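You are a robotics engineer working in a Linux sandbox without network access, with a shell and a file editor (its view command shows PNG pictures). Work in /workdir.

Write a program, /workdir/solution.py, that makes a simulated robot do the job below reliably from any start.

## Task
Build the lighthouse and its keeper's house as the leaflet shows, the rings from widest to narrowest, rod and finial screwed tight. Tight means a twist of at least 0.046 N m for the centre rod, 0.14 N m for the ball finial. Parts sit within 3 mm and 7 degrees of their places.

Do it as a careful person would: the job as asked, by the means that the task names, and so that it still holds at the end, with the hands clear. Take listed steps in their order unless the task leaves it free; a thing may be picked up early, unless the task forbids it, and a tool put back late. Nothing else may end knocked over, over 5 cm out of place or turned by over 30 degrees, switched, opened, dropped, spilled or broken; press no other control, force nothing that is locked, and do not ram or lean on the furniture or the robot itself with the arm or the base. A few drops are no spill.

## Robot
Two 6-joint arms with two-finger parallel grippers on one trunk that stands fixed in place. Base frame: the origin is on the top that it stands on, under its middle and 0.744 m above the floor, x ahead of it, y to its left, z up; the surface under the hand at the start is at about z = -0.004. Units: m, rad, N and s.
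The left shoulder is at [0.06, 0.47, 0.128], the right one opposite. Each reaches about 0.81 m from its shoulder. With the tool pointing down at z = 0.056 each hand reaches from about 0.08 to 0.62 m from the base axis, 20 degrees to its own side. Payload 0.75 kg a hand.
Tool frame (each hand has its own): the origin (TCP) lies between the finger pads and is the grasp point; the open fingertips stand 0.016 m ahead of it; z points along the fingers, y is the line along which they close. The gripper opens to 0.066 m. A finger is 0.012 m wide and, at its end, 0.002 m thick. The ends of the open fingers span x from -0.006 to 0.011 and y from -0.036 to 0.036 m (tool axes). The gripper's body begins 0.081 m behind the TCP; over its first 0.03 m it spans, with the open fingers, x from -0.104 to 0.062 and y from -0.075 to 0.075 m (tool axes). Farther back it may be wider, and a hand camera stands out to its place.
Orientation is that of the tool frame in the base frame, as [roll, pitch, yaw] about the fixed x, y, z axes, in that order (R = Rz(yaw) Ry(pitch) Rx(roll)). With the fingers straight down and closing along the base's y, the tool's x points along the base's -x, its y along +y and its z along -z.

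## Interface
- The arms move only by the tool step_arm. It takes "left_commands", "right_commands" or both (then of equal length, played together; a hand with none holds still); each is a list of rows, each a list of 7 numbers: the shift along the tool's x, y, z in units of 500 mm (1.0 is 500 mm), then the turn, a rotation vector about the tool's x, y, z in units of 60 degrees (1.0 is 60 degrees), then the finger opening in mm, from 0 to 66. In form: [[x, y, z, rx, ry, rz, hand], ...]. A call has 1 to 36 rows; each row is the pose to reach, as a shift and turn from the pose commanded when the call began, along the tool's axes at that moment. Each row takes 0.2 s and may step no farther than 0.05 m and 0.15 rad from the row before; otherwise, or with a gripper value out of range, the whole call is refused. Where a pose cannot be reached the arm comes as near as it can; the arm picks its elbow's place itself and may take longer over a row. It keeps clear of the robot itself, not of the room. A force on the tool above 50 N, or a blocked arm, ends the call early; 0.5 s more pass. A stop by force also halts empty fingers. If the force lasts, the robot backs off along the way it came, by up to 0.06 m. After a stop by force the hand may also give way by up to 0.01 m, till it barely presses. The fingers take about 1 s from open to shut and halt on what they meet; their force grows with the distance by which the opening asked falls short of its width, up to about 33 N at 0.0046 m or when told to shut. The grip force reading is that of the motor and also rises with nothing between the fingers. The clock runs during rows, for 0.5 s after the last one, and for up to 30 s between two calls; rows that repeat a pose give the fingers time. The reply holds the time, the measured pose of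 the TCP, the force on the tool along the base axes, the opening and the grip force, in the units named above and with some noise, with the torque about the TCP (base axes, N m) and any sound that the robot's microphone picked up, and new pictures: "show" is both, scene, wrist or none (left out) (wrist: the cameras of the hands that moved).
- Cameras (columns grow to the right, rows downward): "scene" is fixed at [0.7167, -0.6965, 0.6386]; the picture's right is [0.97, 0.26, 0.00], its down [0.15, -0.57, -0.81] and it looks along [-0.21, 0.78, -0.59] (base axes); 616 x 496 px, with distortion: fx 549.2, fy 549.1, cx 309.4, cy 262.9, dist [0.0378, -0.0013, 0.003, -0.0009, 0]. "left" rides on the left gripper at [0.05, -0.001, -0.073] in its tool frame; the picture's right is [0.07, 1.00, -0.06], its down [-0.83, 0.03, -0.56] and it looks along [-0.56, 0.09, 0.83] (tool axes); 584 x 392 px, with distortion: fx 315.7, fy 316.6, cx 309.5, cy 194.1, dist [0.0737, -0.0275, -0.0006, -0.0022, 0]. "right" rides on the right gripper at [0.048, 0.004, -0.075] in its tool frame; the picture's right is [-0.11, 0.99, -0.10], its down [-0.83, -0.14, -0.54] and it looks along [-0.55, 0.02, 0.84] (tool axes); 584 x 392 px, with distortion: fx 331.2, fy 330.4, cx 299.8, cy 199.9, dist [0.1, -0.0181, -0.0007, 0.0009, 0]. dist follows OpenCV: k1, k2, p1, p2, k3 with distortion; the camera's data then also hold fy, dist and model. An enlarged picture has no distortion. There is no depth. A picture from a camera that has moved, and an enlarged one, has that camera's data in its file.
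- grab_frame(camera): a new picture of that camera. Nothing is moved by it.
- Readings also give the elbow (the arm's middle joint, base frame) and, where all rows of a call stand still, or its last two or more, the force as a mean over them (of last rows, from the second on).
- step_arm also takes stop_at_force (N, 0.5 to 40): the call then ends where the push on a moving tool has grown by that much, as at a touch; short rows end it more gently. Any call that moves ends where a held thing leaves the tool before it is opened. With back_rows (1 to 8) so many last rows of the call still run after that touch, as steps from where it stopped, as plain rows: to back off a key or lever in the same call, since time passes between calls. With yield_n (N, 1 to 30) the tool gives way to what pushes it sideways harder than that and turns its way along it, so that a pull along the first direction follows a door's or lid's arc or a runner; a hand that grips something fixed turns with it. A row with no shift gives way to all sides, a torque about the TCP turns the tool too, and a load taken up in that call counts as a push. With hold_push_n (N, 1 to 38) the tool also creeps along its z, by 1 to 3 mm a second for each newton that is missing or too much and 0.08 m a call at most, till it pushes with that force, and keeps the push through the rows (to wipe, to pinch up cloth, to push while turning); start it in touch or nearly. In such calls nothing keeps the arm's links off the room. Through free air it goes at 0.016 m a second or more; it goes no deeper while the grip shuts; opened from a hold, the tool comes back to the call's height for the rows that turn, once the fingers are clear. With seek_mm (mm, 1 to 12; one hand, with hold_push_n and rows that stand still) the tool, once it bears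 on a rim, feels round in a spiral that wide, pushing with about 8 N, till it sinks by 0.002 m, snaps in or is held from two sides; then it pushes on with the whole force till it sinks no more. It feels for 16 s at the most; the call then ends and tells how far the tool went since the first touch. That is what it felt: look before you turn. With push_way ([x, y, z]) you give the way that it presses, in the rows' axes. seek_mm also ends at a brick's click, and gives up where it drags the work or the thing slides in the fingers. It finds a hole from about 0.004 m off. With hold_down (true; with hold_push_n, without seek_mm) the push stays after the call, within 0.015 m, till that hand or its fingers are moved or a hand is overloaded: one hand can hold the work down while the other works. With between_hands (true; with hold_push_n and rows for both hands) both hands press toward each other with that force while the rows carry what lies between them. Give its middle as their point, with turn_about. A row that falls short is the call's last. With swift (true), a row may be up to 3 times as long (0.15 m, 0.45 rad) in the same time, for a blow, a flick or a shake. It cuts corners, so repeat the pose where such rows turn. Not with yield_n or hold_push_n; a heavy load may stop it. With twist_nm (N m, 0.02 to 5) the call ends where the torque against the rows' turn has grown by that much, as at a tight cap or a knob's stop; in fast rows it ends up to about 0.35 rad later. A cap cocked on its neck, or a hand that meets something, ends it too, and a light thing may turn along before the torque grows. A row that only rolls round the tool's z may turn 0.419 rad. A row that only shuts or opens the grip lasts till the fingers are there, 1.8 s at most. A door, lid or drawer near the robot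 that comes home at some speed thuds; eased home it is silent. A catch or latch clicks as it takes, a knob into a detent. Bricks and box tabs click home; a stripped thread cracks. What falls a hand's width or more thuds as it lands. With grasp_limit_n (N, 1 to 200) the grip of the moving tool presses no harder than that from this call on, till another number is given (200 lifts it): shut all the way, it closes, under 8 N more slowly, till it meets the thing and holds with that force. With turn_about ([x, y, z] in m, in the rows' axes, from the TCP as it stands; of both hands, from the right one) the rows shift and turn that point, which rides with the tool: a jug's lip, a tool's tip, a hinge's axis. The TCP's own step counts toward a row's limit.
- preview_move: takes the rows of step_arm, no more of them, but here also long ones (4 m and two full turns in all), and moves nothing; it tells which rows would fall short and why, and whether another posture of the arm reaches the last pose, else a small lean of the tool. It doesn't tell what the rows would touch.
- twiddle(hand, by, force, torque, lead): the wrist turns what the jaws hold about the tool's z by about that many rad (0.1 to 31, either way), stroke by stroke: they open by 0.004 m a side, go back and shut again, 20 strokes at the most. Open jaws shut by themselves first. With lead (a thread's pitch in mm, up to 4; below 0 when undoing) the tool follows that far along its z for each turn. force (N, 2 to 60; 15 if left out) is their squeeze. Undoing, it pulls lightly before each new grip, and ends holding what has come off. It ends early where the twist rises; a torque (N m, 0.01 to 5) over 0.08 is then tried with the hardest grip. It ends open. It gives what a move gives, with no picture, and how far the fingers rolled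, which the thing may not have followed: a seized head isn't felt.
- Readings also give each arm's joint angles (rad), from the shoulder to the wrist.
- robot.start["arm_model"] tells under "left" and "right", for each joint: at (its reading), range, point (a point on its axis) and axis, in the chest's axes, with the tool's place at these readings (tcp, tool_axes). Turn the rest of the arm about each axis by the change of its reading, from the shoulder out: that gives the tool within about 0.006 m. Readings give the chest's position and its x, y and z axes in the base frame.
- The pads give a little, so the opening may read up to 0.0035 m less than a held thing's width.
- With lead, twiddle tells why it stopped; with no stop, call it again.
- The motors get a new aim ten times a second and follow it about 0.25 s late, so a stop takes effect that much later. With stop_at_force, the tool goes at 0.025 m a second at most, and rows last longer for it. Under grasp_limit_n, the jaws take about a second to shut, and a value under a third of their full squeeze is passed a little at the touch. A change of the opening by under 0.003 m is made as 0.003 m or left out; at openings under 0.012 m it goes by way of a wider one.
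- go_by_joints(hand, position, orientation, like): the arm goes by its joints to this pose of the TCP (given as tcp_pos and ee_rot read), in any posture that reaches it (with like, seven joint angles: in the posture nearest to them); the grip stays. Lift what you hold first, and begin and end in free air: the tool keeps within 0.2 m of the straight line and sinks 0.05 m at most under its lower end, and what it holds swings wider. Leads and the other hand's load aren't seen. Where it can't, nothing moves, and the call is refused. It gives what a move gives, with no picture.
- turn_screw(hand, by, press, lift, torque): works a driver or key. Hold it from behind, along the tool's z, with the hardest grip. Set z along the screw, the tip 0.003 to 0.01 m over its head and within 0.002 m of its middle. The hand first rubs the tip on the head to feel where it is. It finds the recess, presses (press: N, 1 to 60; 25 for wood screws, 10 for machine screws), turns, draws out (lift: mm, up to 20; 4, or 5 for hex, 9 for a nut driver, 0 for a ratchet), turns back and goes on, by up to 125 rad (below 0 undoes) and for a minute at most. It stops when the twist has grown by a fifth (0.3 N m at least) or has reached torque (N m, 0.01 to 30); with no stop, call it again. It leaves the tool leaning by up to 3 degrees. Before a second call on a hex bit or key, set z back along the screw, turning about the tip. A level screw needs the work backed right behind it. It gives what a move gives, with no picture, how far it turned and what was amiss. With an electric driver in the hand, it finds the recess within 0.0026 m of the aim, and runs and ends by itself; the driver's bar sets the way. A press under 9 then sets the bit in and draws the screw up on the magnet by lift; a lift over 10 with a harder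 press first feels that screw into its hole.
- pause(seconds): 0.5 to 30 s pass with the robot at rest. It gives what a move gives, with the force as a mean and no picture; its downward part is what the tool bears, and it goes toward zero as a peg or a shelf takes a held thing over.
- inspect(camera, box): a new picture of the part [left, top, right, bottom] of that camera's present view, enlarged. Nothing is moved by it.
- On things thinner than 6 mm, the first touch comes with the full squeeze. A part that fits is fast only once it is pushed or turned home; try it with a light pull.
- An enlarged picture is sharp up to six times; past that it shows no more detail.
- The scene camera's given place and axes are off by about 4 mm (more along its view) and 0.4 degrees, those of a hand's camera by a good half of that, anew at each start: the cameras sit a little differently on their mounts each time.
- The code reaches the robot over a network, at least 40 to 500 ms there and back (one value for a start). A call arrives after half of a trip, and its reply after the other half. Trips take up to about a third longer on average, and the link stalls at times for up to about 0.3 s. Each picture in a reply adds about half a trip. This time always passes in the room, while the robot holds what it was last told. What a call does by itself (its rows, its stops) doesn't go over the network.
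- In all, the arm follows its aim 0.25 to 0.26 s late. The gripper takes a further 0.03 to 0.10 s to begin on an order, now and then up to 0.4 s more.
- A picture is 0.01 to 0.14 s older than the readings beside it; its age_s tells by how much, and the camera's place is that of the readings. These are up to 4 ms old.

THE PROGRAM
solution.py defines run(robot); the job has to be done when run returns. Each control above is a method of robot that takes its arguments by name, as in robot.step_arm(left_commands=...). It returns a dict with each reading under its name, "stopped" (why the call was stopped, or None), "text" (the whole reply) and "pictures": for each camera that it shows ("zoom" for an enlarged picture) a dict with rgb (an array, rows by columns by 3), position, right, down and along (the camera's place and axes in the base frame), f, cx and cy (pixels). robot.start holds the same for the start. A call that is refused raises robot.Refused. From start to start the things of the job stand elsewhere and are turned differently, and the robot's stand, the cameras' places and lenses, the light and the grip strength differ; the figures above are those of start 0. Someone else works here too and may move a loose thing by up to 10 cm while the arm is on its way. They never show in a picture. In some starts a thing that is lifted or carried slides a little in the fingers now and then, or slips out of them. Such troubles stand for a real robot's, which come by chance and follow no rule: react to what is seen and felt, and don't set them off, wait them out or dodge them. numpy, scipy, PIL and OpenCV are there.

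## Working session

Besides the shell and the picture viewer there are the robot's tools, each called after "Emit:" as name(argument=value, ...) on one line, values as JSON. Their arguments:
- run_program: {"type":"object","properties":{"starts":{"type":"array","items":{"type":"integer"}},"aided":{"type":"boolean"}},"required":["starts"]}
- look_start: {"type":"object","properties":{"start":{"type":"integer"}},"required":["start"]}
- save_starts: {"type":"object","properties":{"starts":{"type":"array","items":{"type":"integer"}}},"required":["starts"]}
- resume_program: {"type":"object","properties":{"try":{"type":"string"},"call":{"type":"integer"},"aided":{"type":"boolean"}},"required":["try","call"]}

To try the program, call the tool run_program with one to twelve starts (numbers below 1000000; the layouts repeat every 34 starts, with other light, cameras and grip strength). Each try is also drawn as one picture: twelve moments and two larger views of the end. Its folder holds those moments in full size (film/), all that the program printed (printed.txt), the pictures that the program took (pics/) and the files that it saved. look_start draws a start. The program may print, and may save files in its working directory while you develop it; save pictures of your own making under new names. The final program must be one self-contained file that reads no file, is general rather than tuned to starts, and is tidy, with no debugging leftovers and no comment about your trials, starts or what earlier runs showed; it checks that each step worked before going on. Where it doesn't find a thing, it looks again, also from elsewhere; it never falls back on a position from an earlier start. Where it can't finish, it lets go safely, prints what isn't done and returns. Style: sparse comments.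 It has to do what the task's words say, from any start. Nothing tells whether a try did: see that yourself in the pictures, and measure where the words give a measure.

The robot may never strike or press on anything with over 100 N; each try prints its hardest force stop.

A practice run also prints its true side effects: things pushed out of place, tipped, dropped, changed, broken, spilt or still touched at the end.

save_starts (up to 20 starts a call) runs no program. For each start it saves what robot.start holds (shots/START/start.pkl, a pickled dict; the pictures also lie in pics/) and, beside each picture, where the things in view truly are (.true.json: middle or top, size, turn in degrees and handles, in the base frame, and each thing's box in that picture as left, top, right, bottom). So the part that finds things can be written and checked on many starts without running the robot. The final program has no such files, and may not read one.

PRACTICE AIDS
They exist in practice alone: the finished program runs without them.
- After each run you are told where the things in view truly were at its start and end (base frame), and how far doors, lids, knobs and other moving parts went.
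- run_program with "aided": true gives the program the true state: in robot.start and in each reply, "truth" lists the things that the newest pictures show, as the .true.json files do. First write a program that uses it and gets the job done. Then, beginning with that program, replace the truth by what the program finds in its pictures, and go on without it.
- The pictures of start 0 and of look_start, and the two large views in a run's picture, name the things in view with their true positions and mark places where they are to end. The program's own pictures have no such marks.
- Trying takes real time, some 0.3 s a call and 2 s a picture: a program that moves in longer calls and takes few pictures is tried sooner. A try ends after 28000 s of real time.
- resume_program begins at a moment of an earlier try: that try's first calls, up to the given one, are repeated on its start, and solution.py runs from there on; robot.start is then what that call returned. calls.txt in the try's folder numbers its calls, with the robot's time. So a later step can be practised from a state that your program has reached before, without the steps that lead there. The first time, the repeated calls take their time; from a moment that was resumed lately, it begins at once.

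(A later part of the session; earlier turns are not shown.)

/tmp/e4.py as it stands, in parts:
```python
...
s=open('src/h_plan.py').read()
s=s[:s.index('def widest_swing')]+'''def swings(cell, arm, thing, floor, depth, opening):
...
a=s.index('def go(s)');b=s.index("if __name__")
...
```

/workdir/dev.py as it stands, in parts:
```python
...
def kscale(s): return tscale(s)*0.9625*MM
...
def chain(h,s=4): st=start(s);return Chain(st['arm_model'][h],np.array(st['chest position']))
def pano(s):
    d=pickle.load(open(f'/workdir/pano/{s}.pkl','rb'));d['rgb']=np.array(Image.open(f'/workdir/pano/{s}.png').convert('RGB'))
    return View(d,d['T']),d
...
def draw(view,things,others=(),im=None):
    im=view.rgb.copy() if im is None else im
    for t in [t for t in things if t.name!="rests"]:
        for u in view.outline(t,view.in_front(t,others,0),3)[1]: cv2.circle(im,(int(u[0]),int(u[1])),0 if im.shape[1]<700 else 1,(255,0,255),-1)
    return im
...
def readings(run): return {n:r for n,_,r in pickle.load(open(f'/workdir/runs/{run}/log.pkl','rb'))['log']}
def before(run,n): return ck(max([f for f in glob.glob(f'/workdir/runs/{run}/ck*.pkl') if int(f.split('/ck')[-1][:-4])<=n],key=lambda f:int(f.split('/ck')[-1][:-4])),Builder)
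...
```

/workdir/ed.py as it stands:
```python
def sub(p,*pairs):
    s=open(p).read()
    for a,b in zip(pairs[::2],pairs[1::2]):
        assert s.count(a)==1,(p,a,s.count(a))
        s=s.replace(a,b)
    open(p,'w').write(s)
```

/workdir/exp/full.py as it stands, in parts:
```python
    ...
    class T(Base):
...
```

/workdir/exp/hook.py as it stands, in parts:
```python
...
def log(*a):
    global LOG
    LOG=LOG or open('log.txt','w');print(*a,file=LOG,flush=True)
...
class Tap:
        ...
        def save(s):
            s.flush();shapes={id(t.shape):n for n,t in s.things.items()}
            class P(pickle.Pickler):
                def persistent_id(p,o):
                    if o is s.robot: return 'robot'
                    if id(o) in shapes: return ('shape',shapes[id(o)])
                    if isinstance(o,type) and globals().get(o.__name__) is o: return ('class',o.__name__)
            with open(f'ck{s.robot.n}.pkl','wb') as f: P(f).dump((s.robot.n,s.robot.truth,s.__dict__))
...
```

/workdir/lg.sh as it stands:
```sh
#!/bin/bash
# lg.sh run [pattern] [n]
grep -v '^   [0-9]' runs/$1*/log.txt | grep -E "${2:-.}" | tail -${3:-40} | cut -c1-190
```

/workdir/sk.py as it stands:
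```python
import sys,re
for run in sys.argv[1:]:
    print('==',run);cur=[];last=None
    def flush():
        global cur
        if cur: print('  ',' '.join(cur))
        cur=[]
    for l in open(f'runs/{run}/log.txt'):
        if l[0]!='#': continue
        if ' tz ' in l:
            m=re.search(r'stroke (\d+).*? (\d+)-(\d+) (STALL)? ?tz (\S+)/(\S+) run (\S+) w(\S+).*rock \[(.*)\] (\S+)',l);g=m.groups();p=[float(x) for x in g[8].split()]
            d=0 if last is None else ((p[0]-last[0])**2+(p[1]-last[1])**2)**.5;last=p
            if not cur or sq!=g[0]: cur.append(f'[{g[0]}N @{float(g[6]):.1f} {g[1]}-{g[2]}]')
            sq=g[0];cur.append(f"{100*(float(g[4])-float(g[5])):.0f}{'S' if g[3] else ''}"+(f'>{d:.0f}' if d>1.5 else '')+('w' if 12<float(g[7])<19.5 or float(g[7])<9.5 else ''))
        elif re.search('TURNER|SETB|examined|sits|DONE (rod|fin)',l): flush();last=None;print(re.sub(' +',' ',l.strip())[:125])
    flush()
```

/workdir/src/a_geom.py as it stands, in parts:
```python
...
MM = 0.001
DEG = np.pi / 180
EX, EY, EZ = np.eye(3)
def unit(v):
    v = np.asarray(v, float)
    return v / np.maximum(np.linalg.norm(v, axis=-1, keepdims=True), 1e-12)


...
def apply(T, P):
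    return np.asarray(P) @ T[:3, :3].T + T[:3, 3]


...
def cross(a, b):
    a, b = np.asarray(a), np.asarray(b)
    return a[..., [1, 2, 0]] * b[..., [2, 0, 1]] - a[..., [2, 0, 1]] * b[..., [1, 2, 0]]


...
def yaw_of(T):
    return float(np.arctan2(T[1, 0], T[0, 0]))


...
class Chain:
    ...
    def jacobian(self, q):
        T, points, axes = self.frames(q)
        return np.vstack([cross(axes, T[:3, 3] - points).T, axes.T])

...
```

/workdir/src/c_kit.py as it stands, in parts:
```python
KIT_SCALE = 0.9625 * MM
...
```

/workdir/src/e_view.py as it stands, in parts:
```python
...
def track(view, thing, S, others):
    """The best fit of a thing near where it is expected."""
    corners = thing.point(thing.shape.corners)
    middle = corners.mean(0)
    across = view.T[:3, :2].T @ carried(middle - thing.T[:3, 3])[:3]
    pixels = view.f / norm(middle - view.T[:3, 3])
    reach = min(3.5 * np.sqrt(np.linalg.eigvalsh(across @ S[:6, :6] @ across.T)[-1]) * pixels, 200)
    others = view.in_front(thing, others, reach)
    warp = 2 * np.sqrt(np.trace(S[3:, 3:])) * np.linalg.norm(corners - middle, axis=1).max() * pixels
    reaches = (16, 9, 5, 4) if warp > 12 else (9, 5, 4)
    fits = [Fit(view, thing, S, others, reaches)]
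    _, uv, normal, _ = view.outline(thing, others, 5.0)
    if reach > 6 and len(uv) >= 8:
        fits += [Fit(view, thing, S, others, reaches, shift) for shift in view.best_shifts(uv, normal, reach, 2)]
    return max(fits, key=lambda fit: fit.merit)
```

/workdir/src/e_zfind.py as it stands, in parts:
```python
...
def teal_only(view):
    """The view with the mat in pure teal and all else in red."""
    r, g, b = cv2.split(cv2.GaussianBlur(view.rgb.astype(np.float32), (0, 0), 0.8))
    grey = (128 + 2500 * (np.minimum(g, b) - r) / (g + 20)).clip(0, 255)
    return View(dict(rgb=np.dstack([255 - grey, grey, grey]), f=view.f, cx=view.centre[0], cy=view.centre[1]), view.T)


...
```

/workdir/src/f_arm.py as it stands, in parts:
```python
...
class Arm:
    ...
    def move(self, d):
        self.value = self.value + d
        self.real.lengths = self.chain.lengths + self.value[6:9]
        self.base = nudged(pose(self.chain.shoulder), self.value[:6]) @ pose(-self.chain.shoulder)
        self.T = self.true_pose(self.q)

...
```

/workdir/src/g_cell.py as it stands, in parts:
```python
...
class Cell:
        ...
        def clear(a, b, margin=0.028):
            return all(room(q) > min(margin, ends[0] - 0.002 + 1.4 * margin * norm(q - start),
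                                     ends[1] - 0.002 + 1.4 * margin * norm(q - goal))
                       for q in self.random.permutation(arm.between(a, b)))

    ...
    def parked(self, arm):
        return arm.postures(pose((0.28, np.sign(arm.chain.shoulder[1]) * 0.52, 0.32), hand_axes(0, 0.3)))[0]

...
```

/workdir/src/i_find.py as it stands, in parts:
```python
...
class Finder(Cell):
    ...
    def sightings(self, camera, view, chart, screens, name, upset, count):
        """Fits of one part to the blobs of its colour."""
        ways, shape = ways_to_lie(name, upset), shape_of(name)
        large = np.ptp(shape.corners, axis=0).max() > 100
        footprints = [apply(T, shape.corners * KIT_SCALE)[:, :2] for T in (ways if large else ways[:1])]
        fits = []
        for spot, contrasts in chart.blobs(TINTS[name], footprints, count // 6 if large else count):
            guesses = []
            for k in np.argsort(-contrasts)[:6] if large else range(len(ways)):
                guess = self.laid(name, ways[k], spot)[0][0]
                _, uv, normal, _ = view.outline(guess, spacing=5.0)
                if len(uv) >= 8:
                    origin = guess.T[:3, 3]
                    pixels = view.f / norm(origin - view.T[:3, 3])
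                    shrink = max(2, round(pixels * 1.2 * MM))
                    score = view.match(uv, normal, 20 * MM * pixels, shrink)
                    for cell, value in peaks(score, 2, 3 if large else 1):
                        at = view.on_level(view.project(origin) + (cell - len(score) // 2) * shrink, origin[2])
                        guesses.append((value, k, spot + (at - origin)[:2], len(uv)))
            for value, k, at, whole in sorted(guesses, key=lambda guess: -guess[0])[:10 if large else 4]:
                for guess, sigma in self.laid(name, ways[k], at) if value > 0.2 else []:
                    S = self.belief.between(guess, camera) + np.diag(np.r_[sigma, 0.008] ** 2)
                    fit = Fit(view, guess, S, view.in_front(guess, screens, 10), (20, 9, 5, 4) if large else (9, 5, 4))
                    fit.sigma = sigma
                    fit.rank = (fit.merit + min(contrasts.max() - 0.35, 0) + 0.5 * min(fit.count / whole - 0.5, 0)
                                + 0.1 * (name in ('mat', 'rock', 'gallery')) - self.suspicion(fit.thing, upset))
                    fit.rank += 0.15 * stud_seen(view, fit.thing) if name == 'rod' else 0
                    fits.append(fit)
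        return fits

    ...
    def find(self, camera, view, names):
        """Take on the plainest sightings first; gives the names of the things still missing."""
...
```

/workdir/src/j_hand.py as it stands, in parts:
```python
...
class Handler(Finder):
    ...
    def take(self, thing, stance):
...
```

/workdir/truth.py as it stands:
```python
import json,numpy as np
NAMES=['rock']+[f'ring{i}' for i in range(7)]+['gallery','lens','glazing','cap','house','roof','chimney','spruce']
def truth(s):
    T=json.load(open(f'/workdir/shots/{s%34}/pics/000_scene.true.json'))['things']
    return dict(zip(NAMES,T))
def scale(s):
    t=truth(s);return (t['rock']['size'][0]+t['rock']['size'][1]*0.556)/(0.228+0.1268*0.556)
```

View /workdir/v/a.png

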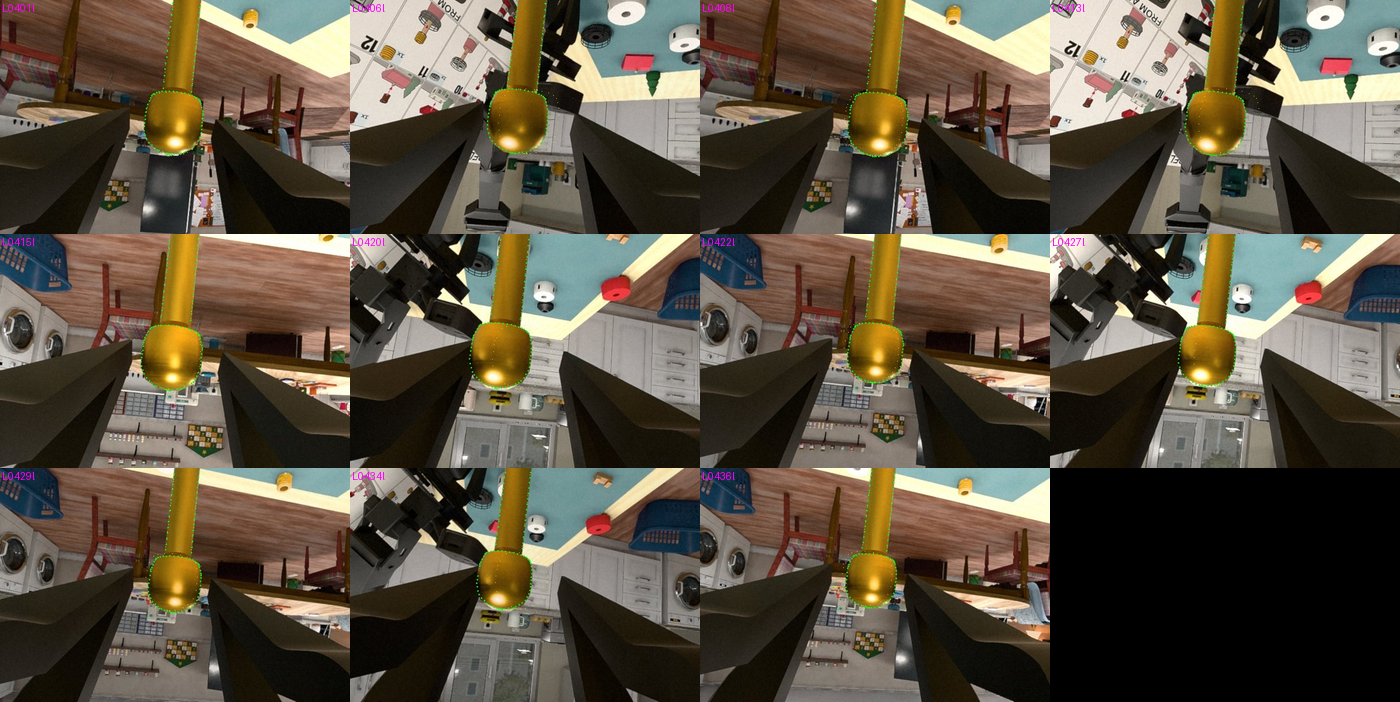

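```bash
cd /workdir; cat > /tmp/a.py <<'E'
from dev import *
import re
np.set_printoptions(precision=1)
for run,lo,hi in (('028_start111',385,441),('028_start56',625,672),('028_start57',410,445),('028_start55',420,450)):
    c=before(run,lo);R=readings(run);print(run)
    L=open(f'runs/{run}/log.txt').read().split('\n')
    side=[l for l in L if 'TURNER' in l and int(l.split()[0][1:])<lo][-1].split()[6];a=c.arms[side=='right']
    for l in L:
        if ' tz ' in l and lo<=(n:=int(l.split()[0][1:]))<=hi:
            P=[]
            for k in (n-4,n-3,n-2,n-1):
                a.take(R[k]);P.append(apply(a.T,np.array([1.4,0,7])*MM)/MM)
                if k==n-2: h=unit(a.T[:3,2]*(1,1,0));B=np.array([h,cross(EZ,h),EZ]);F=B@a.force;w=a.width;T=B@a.torque
                if k==n-3: w0=a.width
            print(n,l.split()[4],'grip',B@(P[1]-P[0]),'sweep',B@(P[2]-P[1]),'open',B@(P[3]-P[2]),'F',F,'T',T*100,'w %.1f %.1f'%(w0,w))
E
./py /tmp/a.py
```

```text
028_start111
385 10 grip [-0.7 -0.6 -1. ] sweep [-2.2 -0.   0.9] open [ 0.2 -0.   0.3] F [ -0.8 -25.6  -2.5] T [18.  10.8 27. ] w 22.0 21.4
392 10 grip [ 1.  -0.1 -0.3] sweep [-1.8 -0.1  0.6] open [ 0.1 -0.   0.2] F [ -0.4 -27.   -4.6] T [17.9 13.1 24. ] w 21.7 21.1
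399 10 grip [-0.3 -0.7 -0.4] sweep [-2.3  0.9  1. ] open [0.2 0.  0.2] F [ -0.3 -25.2  -2.3] T [13.1  9.3 28. ] w 21.8 21.8
406 10 grip [ 0.5 -0.2 -1.3] sweep [ 8.4 -4.3  1.5] open [-10.8   4.2  -0. ] F [  5.6 -26.6  -3.6] T [13.1 -2.9 29. ] w 21.3 19.0
413 10 grip [ 0.3 -0.3 -1.5] sweep [ 9.4 -3.6  2. ] open [-10.    4.1   0.3] F [  4.1 -27.9  -3.7] T [ 8.7  4.9 36. ] w 21.1 18.9
420 200 grip [ 0.6 -0.4 -0.7] sweep [ 7.1 -6.5  1.2] open [-6.2  7.6 -1.5] F [ -1.  -13.1  -0.8] T [ 27.5 -20.   43. ] w 21.0 17.6
427 200 grip [ 0.5 -0.8 -0.6] sweep [ 5.8 -4.7  1. ] open [-5.8  6.9 -1.3] F [ -3.1 -12.4   0.1] T [ 19.7 -19.1  55. ] w 21.1 18.6
434 200 grip [ 0.8 -0.5  0.6] sweep [ 5.8 -6.6  1.1] open [-5.1  7.7 -1.2] F [ -0.8 -10.9   0.5] T [ 21.3 -19.2  56. ] w 20.9 18.2
441 200 grip [ 1.1 -1.5 -0.6] sweep [ 5.6 -6.   1.3] open [-4.8  7.2 -1.2] F [ -1.4 -10.2   1. ] T [ 24.4 -29.1  57. ] w 20.9 18.3
028_start56
630 200 grip [ 0.5 -0.2 -0.7] sweep [-0.7  0.5  0. ] open [-0.4  0.  -0.2] F [-11.6 -18.4   0. ] T [18.   0.4 38. ] w 20.5 20.5
637 200 grip [ 0.3 -0.4 -0.2] sweep [0.4 0.7 0.3] open [-0.3  0.2 -0.3] F [-14.6 -19.7  -1.1] T [37.  -1.2 34. ] w 20.5 20.5
644 200 grip [-0.  -0.4 -0.1] sweep [-0.2 -0.9  0.3] open [-0.2  0.2 -0.4] F [-12.4 -19.9   0.3] T [23.8 -5.9 29. ] w 20.5 20.5
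651 200 grip [ 0.1 -0.3  0.3] sweep [ 0.4 -1.3  0.1] open [-0.2  0.2 -0.4] F [-16.  -22.1  -0.7] T [26.2  5.3 33. ] w 20.5 20.5
658 200 grip [-0.8  0.3 -0.5] sweep [-0.4  0.   0.1] open [-0.3 -0.2 -0.3] F [-13.1 -19.4  -0.2] T [24.8 -4.9 45. ] w 20.5 20.3
665 200 grip [ 1.  -0.9 -0.7] sweep [ 4.5 -4.9  1.1] open [-0.1  0.1 -0.3] F [ -8.8 -19.6  -1.3] T [16.8 -9.4 46. ] w 20.5 18.0
672 200 grip [-0.1  0.8 -0.7] sweep [ 4.2 -5.4  0.7] open [-0.  -0.1 -0.1] F [ -8.9 -19.2  -0.7] T [ 25.3 -14.3  49. ] w 20.9 18.0
028_start57
411 200 grip [-0.2 -0.8  0.6] sweep [0.2 0.9 0.1] open [ 0.4 -0.2  0.3] F [ -8.8 -14.8   0.2] T [29.3 -0.3 34. ] w 20.0 20.0
418 200 grip [-0.4 -0.5 -0. ] sweep [ 0.4  0.3 -0.1] open [ 0.3 -0.2  0.3] F [ -7.8 -12.9  -0.4] T [20.  -8.1 30. ] w 20.0 20.0
425 200 grip [-0.5 -0.2 -0.2] sweep [ 3.1 -3.9  0.4] open [ 0.4 -0.2  0.3] F [ -7.1 -16.4   0.4] T [28.7 -4.  38. ] w 20.0 17.2
432 200 grip [ 0.2  0.2 -0.2] sweep [ 0.1  1.2 -0.1] open [-0.5  0.2 -1.2] F [ -9.  -13.6  -0.3] T [26.9 -3.3 33. ] w 20.4 20.4
439 200 grip [-0.1  0.7  0.2] sweep [ 3.4 -3.8  0.6] open [ 0.3 -0.1  0.2] F [ -7.1 -14.8  -0.6] T [28.1 -7.5 35. ] w 20.4 16.8
028_start55
420 10 grip [-0.5  0.3 -0.8] sweep [-0.5  1.2  0.8] open [ 0.1 -0.1 -0.1] F [  0.9 -26.9  -2.7] T [33.3  7.  30. ] w 20.7 20.7
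427 10 grip [-1.  -0.2  0.1] sweep [ 4.6 -0.9  0.7] open [ 0.2 -0.1 -0.1] F [  5.1 -25.9  -3.3] T [26.8 -2.6 42. ] w 21.1 20.4
434 200 grip [-0.4 -0.4 -1. ] sweep [ 6.5 -2.7  0.8] open [-5.   3.7 -0.3] F [ 1.3 -8.7 -1.1] T [ 42.5 -21.9  50. ] w 20.4 17.8
441 200 grip [-0.2  0.1 -0.4] sweep [ 6.2 -2.   1. ] open [-6.   4.6 -1.3] F [  0.9 -10.5  -1.7] T [ 37.7 -25.4  52. ] w 20.4 18.1
448 200 grip [ 0.2 -0.2  0.3] sweep [ 7.2 -2.   0.7] open [-4.6  3.7 -1. ] F [ 2.7 -9.  -1.2] T [ 40.7 -20.6  46. ] w 20.7 17.8
```

```bash
cd /workdir; cat > /tmp/a.py <<'E'
from dev import *
import re
for run in ['028_start%d'%k for k in (111,116,118,54,55,56,57)]+['027_start%d'%k for k in (114,117,119,120,121)]:
    R=readings(run);seen=0;rows=[]
    def flush():
        if len(rows)>8:
            A=np.array(rows);h=np.argmax(A[:,0]>50) if (A[:,0]>50).any() else len(A)
            free=A[1:max(h-(6 if old else 3),4)]
            print(run[-3:],'rod' if A[0,-1]<14 else 'fin','free',' '.join('%.0f±%.0f'%(m,s) for m,s in zip(free.mean(0)[1:4],free.std(0)[1:4])),'|',' '.join(('H' if r[0]>50 else '')+'%.0f,%.0f,%.0f'%tuple(r[1:4]) for r in A[max(h-(7 if old else 2),0):h+9]))
        rows.clear()
    old=run.startswith('027')
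    for l in open(f'runs/{run}/log.txt'):
        if 'TURNER' in l:
            flush();c=before(run,int(l.split()[0][1:]));a=c.arms['right' in l]
        if ' tz ' in l:
            n=int(l.split()[0][1:]);ks=[k for k in R if k<=n]
            w=lambda k:R[k][a.side+'_width']
            o=ks[-1];e=ks[-2];j=-2
            while w(ks[j-1])<w(o)-0.005: j-=1
            S=[]
            for k in (ks[j],e,o):
                a.take(R[k]);S.append((apply(a.T,np.array([1.4,0,7])*MM)/MM,a.q.copy(),a.torque.copy(),a.T.copy(),a.width))
            J=a.chain.jacobian(S[1][1]);tau=a.STIFFNESS[5]*(S[2][1]-S[1][1])[5]/-J[5,5]
            rows.append((float(l.split()[4]),100*tau,100*(S[1][2]-S[2][2])[2],unit(S[1][3][:3,2]*(1,1,0))@(S[1][0]-S[0][0]),S[0][4]))
    flush()
E
./py /tmp/a.py
```

```text
111 rod free -4±4 13±5 3±1 | -8,5,2 1,4,4 H-1,11,2 H-1,16,2 H1,26,2 H1,29,2 H43,20,3 H-14,21,-0 H67,13,3 H-2,27,6 H11,9,7
111 fin free -2±2 27±7 -2±1 | 4,10,8 33,13,9 H2,26,7 H54,34,6 H63,37,6 H33,39,6 H34,33,5 H66,26,5 H8,51,6 H2,15,5 H-5,24,5
116 rod free 2±3 5±5 7±2 | 4,12,7 2,13,8 H25,39,5 H21,46,3 H16,60,2 H19,58,1 H28,33,2 H30,35,1 H17,36,2 H26,37,2 H15,29,2
116 fin free 4±7 16±14 -1±1 | 10,4,-2 -3,-1,-2 H-5,79,-2 H-6,73,-0 H3,75,-0 H6,54,7 H-8,22,10 H1,32,12 H-0,2,6
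116 fin free 57±8 41±1 -0±1 | H74,41,-1 H53,43,-1 H50,40,1 H67,41,-1 H38,29,-0 H-4,-11,-0 H9,4,-0 H8,8,0 H5,1,0
118 rod free 8±14 26±21 3±1 | 4,17,4 13,18,4 H4,5,2 H8,22,2 H0,7,2 H-6,23,2 H2,45,2 H37,13,1 H26,17,1 H29,21,1 H-0,-1,0
118 fin free 12±9 24±15 1±0 | -15,-27,1 -7,2,1 H5,1,-3 H39,22,4 H32,17,5 H52,14,4 H10,34,4 H19,23,4 H20,48,4 H71,30,3 H-4,21,4
118 fin free 20±8 69±5 4±0 | H26,61,4 H9,64,4 H23,68,4 H28,76,5 H48,30,4 H30,61,4 H33,61,4 H30,60,4 H42,59,4
t54 rod free 13±13 14±13 -2±0 | -0,-1,-1 5,21,-2 H0,-1,0 H6,1,-1 H35,-1,-1 H59,15,-1 H2,-3,-1 H0,-1,1 H18,-1,-1 H26,-3,-1 H24,53,-1
t54 fin free 13±13 18±19 5±1 | 2,36,6 3,-2,4 H33,35,8 H47,47,9 H21,40,10 H55,52,9 H59,52,5 H-0,5,9
t54 fin free 28±19 49±6 7±1 | H14,35,4 H4,55,6 H49,52,7 H30,41,9 H57,52,-1 H65,88,0 H20,36,3 H112,55,2 H50,36,4
t55 rod free 0±3 51±4 -1±2 | 2,50,-1 -0,56,0 H-5,33,-1 H5,28,-1 H5,34,-2 H-5,26,-2 H4,33,-2 H3,30,-1 H3,34,-2 H4,34,-2 H5,63,-2
t55 fin free -2±4 32±4 -1±1 | 2,30,-1 -1,46,5 H11,23,7 H39,72,6 H20,19,7 H15,18,3 H42,30,1 H38,38,-1 H58,39,-1 H40,27,5 H31,37,3
t56 rod free -7±5 7±3 -0±0 | -8,1,-0 -11,1,-0 H-44,7,-1 H-7,9,-0 H-18,6,-0 H-19,23,-0 H-15,14,0 H-13,15,-1 H-8,19,-0 H-7,24,-0 H-0,-2,0
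t56 rod free -15±3 15±2 0±0 | H-5,13,-1 H-13,13,0 H-19,17,0 H-13,14,-0 H-9,16,-0 H-17,12,-0 H-18,12,-1 H-14,17,-0 H-15,9,-0
t56 fin free -12±19 31±30 -0±1 | 9,64,-0 5,62,-3 H-11,8,-0 H-23,13,-1 H-30,12,0 H-22,3,-0 H-9,10,0 H-16,26,-0 H-17,18,4 H-6,37,4 H-7,32,3
t56 fin free 8±9 43±4 6±0 | H-2,24,5 H-3,43,6 H20,48,6 H9,38,7 H23,53,7 H19,48,7 H5,53,8 H1,41,7 H1,3,6
t56 fin free 30±2 60±4 8±0 | H12,63,7 H29,60,8 H34,54,8 H28,65,8 H28,53,7 H25,79,7 H26,71,7 H15,54,-1 H15,45,-2
t57 rod free 2±1 20±12 -2±1 | 4,26,-2 6,0,-2 H-1,28,-0 H4,25,1 H4,20,1 H-1,22,1 H-1,21,1 H-0,22,1 H3,23,-0 H4,18,0 H-2,6,1
t57 fin free 1±2 20±3 1±0 | 0,25,1 -1,-4,1 H12,45,0 H11,43,0 H6,51,3 H5,30,0 H9,40,3 H20,25,2 H16,43,3 H-1,8,1 H31,21,1
t57 fin free -0±0 27±2 2±0 | H1,23,1 H-1,26,2 H0,30,2 H-0,25,1 H-1,25,1 H-0,25,2 H-1,25,1 H1,28,1 H-0,23,0
114 rod free 3±3 2±2 1±0 | 1,3,0 -0,5,1 3,4,-1 5,11,1 14,11,0 4,9,-1 3,15,0 H18,16,1
114 fin free 2±4 24±8 1±1 | -1,33,-2 0,31,-1 13,9,-0 -1,28,-1 30,22,-2 5,28,-1 9,30,-1 H50,37,-2 H26,33,-3
117 rod free 1±4 44±9 3±1 | 1,19,4 -1,33,6 -0,29,5 -0,28,4 -0,-21,5 0,35,6 0,25,7 H-1,34,5 H3,40,5
117 fin free 0±2 38±5 -2±1 | -0,44,-2 -0,39,-3 -0,41,-3 0,47,-3 -2,37,5 -1,42,5 -1,39,1 H6,63,2
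119 rod free 5±4 23±10 3±1 | 2,29,5 13,29,3 1,36,2 3,1,2 -8,14,2 15,23,2 20,9,5 H11,17,3 H19,15,4
119 fin free 7±21 17±10 -3±1 | 9,30,-4 28,-8,-2 -2,-3,-2 14,24,-3 -4,7,-3 -1,13,-0 15,-1,3 H7,12,5
120 rod free 6±8 8±14 0±1 | 6,0,0 12,12,2 19,12,1 24,47,0 28,3,2 39,49,2 26,16,-1 H-5,21,2 H4,14,1
120 fin free -4±10 12±18 -1±1 | -19,6,-0 1,4,-1 -4,3,0 17,12,0 13,15,1 22,16,1 19,24,1
121 rod free 2±4 38±6 3±1 | 2,41,3 2,51,5 2,45,5 1,29,6 4,43,4 2,46,4 3,24,4 H7,54,5 H-2,55,5
121 fin free -0±2 37±3 0±1 | 5,41,1 -1,35,-0 -1,37,1 -2,40,-2 -1,41,-0 0,0,5 0,40,4 H-1,58,7 H5,68,8
```

```bash
cd /workdir
cat t7.py; ./lg.sh 028_start58 . 100 | head -5; python3 -c "
from PIL import Image
im=Image.open('pano/58.png');print(im.size);im.resize((im.width*6//10,im.height*6//10)).save('v/a.png')"
```

```text
from dev import *
import types
ALL=RINGS+['house','roof','chimney','spruce','rod','gallery','lens','glazing','cap','finial']
class F(Finder):
    def sightings(s,*a):
        f=super().sightings(*a)
        if getattr(s,"ch",None) is not a[2]: s.ch=a[2];s.last=[]
        s.last+=f;return f
    def adopt(s,camera,view,fit):
        n=fit.thing.name
        riv=[f for f in s.last if f is not fit and (f.thing.name==n)!=(norm(f.thing.point(f.thing.shape.corners.mean(0))-fit.thing.point(fit.thing.shape.corners.mean(0)))<0.02)]
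        r=max(riv,key=lambda f:f.rank,default=None)
        s.log[n]=f'{fit.rank:.2f} su{fit.surprise:4.1f} n{fit.count:3d}'+(f' | {r.thing.name} {r.rank:.2f} n{r.count} su{r.surprise:.1f}' if r else '')
        s.bad[n]=fit.merit<0.8 or (r and r.rank>fit.rank-0.1)
        return super().adopt(camera,view,fit)
for s in map(int,sys.argv[1:]):
    v,d=pano(s);c=F(types.SimpleNamespace(start=d['start']));c.log={};c.bad={}
    for a in c.arms: a.q=c.parked(a);a.move(0)
    t0=time.time();miss=c.survey(c.scene,v,["rock"]+ALL);print(s,'missing',miss,'t %.1f'%(time.time()-t0),'scale %.3f'%(c.scale.value/kscale(s)))
    tr=tru(s)
    for n,l in c.log.items():
        t=c.things[n];e=''
        if n in tr: e=(t.point((t.shape.corners.min(0)+t.shape.corners.max(0))/2)-tr[n]['centre'])/MM
        if n=='rock': e0=e
        if c.bad[n] or n=='rock' or (n in tr and norm(e-e0)>9): print('  %-8s'%n,l,np.round(e) if n in tr else '','tilt %.0f'%(angle(t.T[:3,2],EZ)/DEG))
    v.T=c.scene.T
    Image.fromarray(draw(v,c.things.values())).save(f'v/p{s}.png')
#4 t6 r4 STEP rod
#13 t6 r19 survey scene 18 missing ['rock', 'spruce', 'house', 'roof', 'chimney', 'rod', 'ring 1', 'ring 2', 'ring 3', 'ring 4', 'ring 5', 'ring 6', 'ring 7', 'gallery', 'lens', 'glazing', '
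#22 t6 r35 survey scene 18 missing ['rock', 'spruce', 'house', 'roof', 'chimney', 'rod', 'ring 1', 'ring 2', 'ring 3', 'ring 4', 'ring 5', 'ring 6', 'ring 7', 'gallery', 'lens', 'glazing', '
#22 t6 r35 SETBACK lost sight of the rock and the spruce and the house and the roof and the chimney and the rod and the ring 1 and the ring 2 and the ring 3 and the ring 4 and the ring 5 and
#24 t25 r41 STEP rod
(1714, 1385)
```

View /workdir/v/a.png

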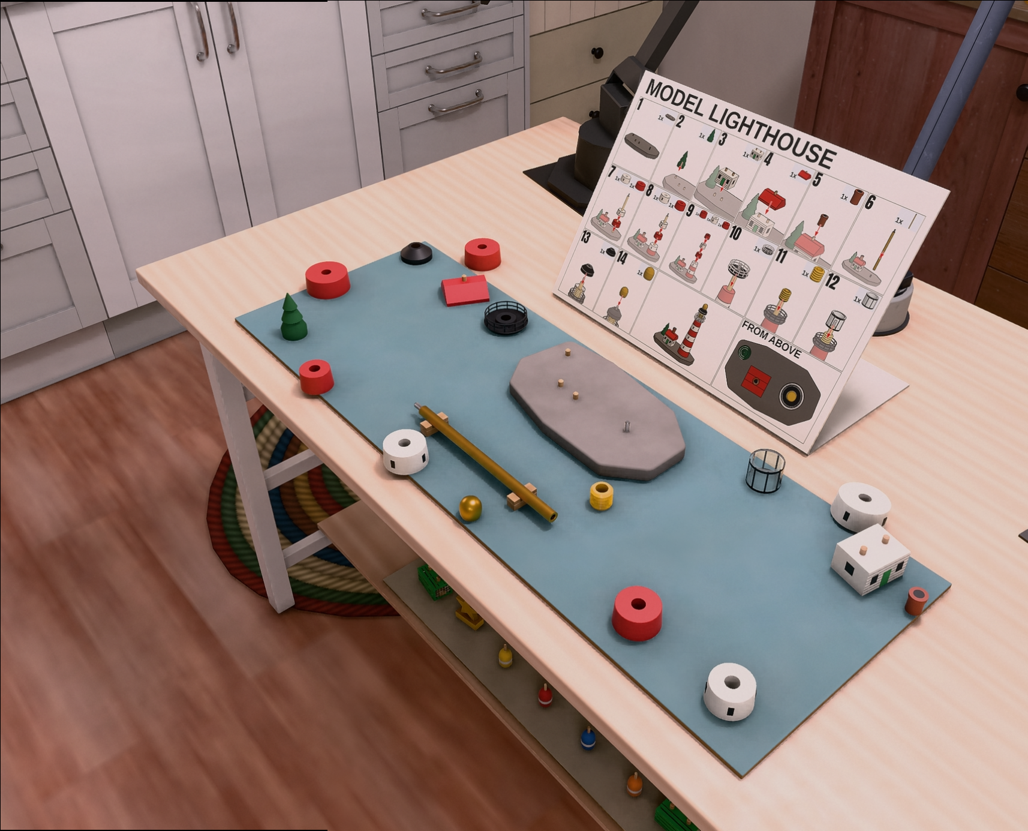

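```bash
cd /workdir; cat > /tmp/a.py <<'E'
from dev import *
import types
class F(Finder):
    def sightings(s,*a):
        f=super().sightings(*a)
        for x in sorted(f,key=lambda x:-x.rank)[:N]: print('  %.2f sh%.2f su%.0f n%d'%(x.rank,x.share,x.surprise,x.count),x.thing.T[:3,3],'%.1f'%(yaw_of(x.thing.T)/DEG),'k %.3f'%(x.thing.scale.value/kscale(S)))
        s.f=f;return f
for S in sorted(int(f[5:-4]) for f in glob.glob('pano/*.png')):
    N=4 if S==58 else 1
    v,d=pano(S);c=F(types.SimpleNamespace(start=d['start']))
    for a in c.arms: a.q=c.parked(a);a.move(0)
    print(S,end='');t=teal_only(v);c.find(c.scene,t,['mat'])
    if S==58: Image.fromarray(draw(t,[max(c.f,key=lambda x:x.rank).thing] if c.f else [])).resize((857,692)).save('v/a.png')
E
./py /tmp/a.py
```

```text
54  1.01 sh0.91 su1 n278 [ 0.47 -0.1  -0.01] 0.9 k 0.995
55  1.04 sh0.95 su0 n292 [ 0.49 -0.03 -0.01] 9.3 k 1.000
56  0.91 sh0.87 su7 n282 [ 0.5  -0.06 -0.01] -4.7 k 1.014
57  1.01 sh0.91 su0 n312 [ 0.45 -0.15 -0.01] -8.3 k 0.996
58  0.59 sh0.63 su17 n320 [ 0.49 -0.01  0.  ] 8.1 k 0.980
  0.58 sh0.49 su0 n320 [ 0.47 -0.01 -0.  ] 8.6 k 0.970
  0.58 sh0.64 su19 n320 [ 0.48 -0.01 -0.  ] 8.1 k 0.986
  0.57 sh0.64 su20 n320 [ 0.49 -0.01  0.  ] 8.1 k 0.978
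  0.59 sh0.63 su17 n320 [ 0.49 -0.01  0.  ] 8.1 k 0.980
  0.58 sh0.49 su0 n320 [ 0.47 -0.01 -0.  ] 8.6 k 0.970
  0.58 sh0.64 su19 n320 [ 0.48 -0.01 -0.  ] 8.1 k 0.986
  0.58 sh0.51 su3 n220 [ 0.46  0.14 -0.  ] 8.5 k 1.007
  0.46 sh0.63 su17 n320 [ 0.49 -0.01  0.  ] 8.1 k 0.980
  0.45 sh0.49 su0 n320 [ 0.47 -0.01 -0.  ] 8.6 k 0.970
  0.45 sh0.64 su19 n320 [ 0.48 -0.01 -0.  ] 8.1 k 0.986
  0.45 sh0.51 su3 n220 [ 0.46  0.14 -0.  ] 8.5 k 1.007
68  1.00 sh0.90 su1 n296 [ 0.45  0.11 -0.01] 6.7 k 1.012
69  0.94 sh0.85 su2 n292 [ 0.48 -0.07 -0.01] -10.0 k 1.001
72  1.00 sh0.91 su1 n320 [ 0.52 -0.05  0.  ] -4.4 k 0.991
76  0.98 sh0.89 su0 n286 [ 0.54  0.08 -0.01] 4.3 k 1.008
77  1.02 sh0.94 su2 n298 [ 0.51 -0.02  0.  ] 2.4 k 0.991
80  1.03 sh0.93 su1 n310 [ 0.5   0.07 -0.01] 12.6 k 1.004
90  0.96 sh0.89 su3 n310 [ 0.5  -0.05 -0.  ] -4.5 k 1.007
102  0.98 sh0.89 su1 n314 [ 0.45  0.11 -0.01] 6.5 k 1.017
103  0.94 sh0.85 su1 n320 [ 0.46 -0.08 -0.01] -10.0 k 1.004
104  1.01 sh0.91 su1 n298 [ 0.45 -0.12 -0.01] -7.5 k 1.012
105  0.99 sh0.89 su1 n289 [ 0.53  0.12 -0.01] 9.7 k 0.998
106  1.01 sh0.92 su1 n320 [ 0.51 -0.06 -0.  ] -4.1 k 0.990
107  1.05 sh0.98 su4 n304 [ 0.49 -0.01 -0.01] 3.5 k 1.014
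108  0.97 sh0.88 su1 n296 [ 0.5  -0.01 -0.01] 10.4 k 1.004
109  1.02 sh0.93 su1 n292 [ 0.46  0.07 -0.01] 8.7 k 0.998
110  0.99 sh0.90 su0 n286 [ 0.54  0.06 -0.01] 4.4 k 1.011
111  0.99 sh0.91 su2 n302 [ 0.5  -0.04  0.01] 3.0 k 0.998
112  0.96 sh0.86 su0 n294 [ 0.52 -0.01 -0.01] 12.6 k 0.994
113  0.98 sh0.89 su1 n296 [ 0.53 -0.09 -0.01] -2.1 k 0.995
114  1.02 sh0.92 su0 n279 [ 0.5   0.08 -0.01] 12.5 k 1.006
115  0.99 sh0.90 su1 n288 [ 0.45  0.06 -0.01] 5.6 k 1.017
116  0.88 sh0.80 su2 n314 [ 0.48  0.06 -0.01] 11.0 k 0.995
117  0.94 sh0.86 su3 n298 [ 0.53  0.02 -0.01] 5.8 k 0.990
118  1.00 sh0.92 su2 n320 [ 0.53 -0.04 -0.01] -2.7 k 0.997
119  1.03 sh0.95 su2 n320 [ 0.47  0.05 -0.  ] 9.9 k 1.000
120  0.97 sh0.88 su1 n296 [0.47 0.04 0.  ] 13.4 k 1.002
121  0.99 sh0.89 su1 n304 [ 0.52  0.06 -0.01] 0.1 k 0.992
```

View /workdir/v/a.png

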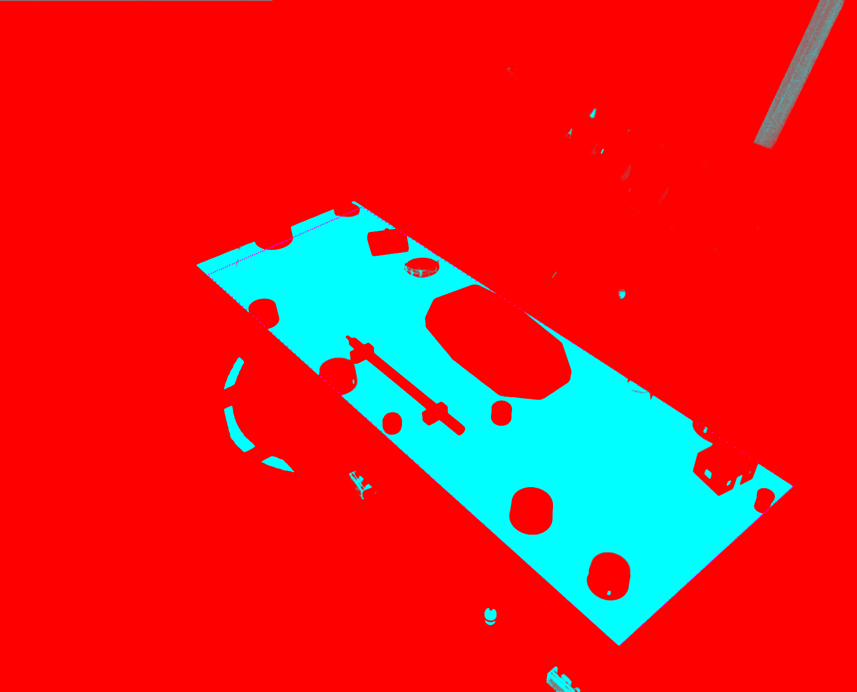

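```bash
cd /workdir; cat > /tmp/b.py <<'E'
from dev import *
o=[]
for f in sorted(glob.glob('pano/*.png'))+sorted(glob.glob('shots/*/pics/*scene.png')):
    r,g,b=cv2.split(cv2.GaussianBlur(np.array(Image.open(f).convert('RGB')).astype(np.float32),(0,0),.8));t=(np.minimum(g,b)-r)/(g+20)
    h,w=t.shape;o.append((np.percentile(t,92),np.median(t[int(.9*h):,int(.9*w):])))
o=np.array(o);print(np.sort(o[:,0])[[0,1,2,-3,-2,-1]],np.sort(o[:,1])[-6:],np.sort(o[:,0]-o[:,1])[:6]);print(sorted(round(kscale(s)/KIT_SCALE,3) for s in range(34)))
E
./py /tmp/b.py;./py - <<'E'
from ed import sub
sub('src/e_zfind.py',"    grey = (128 + 2500 * (np.minimum(g, b) - r) / (g + 20)).clip(0, 255)\n","    teal = (np.minimum(g, b) - r) / (g + 20)\n    grey = (128 + 2500 * (teal - 0.7 * np.percentile(teal, 92) + 0.16)).clip(0, 255)\n")
sub('src/i_find.py',"(20, 9, 5, 4) if large else (9, 5, 4))","reaches)","        fits = []\n        for spot","        fits, reaches = [], (70, 40) * (name == 'mat') + (20,) * int(large) + (9, 5, 4)\n        for spot")
E
./py /tmp/a.py | awk '{printf "%s %s %s %s %s; ", $1,$2,$3,$4,$NF}'
```

```text
[0.07 0.09 0.1  0.29 0.3  0.31] [-0.17 -0.17 -0.17 -0.15 -0.14 -0.  ] [0.21 0.27 0.33 0.34 0.36 0.38]
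[0.961, 0.964, 0.964, 0.975, 0.975, 0.978, 0.978, 0.983, 0.983, 0.983, 0.983, 0.987, 0.987, 0.992, 1.0, 1.0, 1.0, 1.004, 1.004, 1.004, 1.009, 1.014, 1.017, 1.017, 1.021, 1.021, 1.023, 1.026, 1.026, 1.029, 1.035, 1.035, 1.04, 1.04]
54 0.99 sh0.90 su1 1.000; 55 1.04 sh0.94 su0 1.000; 56 0.96 sh0.88 su2 1.003; 57 1.01 sh0.92 su0 0.995; 58 0.91 sh0.84 su4 1.015; 0.91 sh0.84 su4 n320 0.999; 0.90 sh0.84 su5 n320 1.024; 0.90 sh0.84 su5 n320 0.999; 68 1.00 sh0.91 su1 1.011; 69 0.94 sh0.86 su2 1.001; 72 1.01 sh0.92 su1 0.991; 76 0.99 sh0.89 su0 1.009; 77 1.03 sh0.94 su2 1.000; 80 1.04 sh0.95 su0 1.005; 90 0.97 sh0.89 su2 1.004; 102 0.99 sh0.90 su1 1.008; 103 0.93 sh0.84 su1 0.997; 104 1.01 sh0.91 su0 1.013; 105 0.99 sh0.90 su1 0.999; 106 1.01 sh0.92 su0 0.998; 107 1.05 sh0.98 su4 1.015; 108 0.97 sh0.88 su1 1.004; 109 1.02 sh0.93 su1 1.000; 110 0.99 sh0.90 su0 1.011; 111 0.99 sh0.91 su2 0.997; 112 0.96 sh0.87 su0 0.995; 113 0.98 sh0.89 su1 0.995; 114 1.03 sh0.93 su0 1.007; 115 1.00 sh0.91 su1 1.011; 116 0.89 sh0.80 su2 0.995; 117 0.97 sh0.89 su2 1.002; 118 1.00 sh0.91 su2 0.997; 119 1.03 sh0.95 su2 1.000; 120 0.97 sh0.88 su1 1.002; 121 0.98 sh0.89 su1 0.992; 
```

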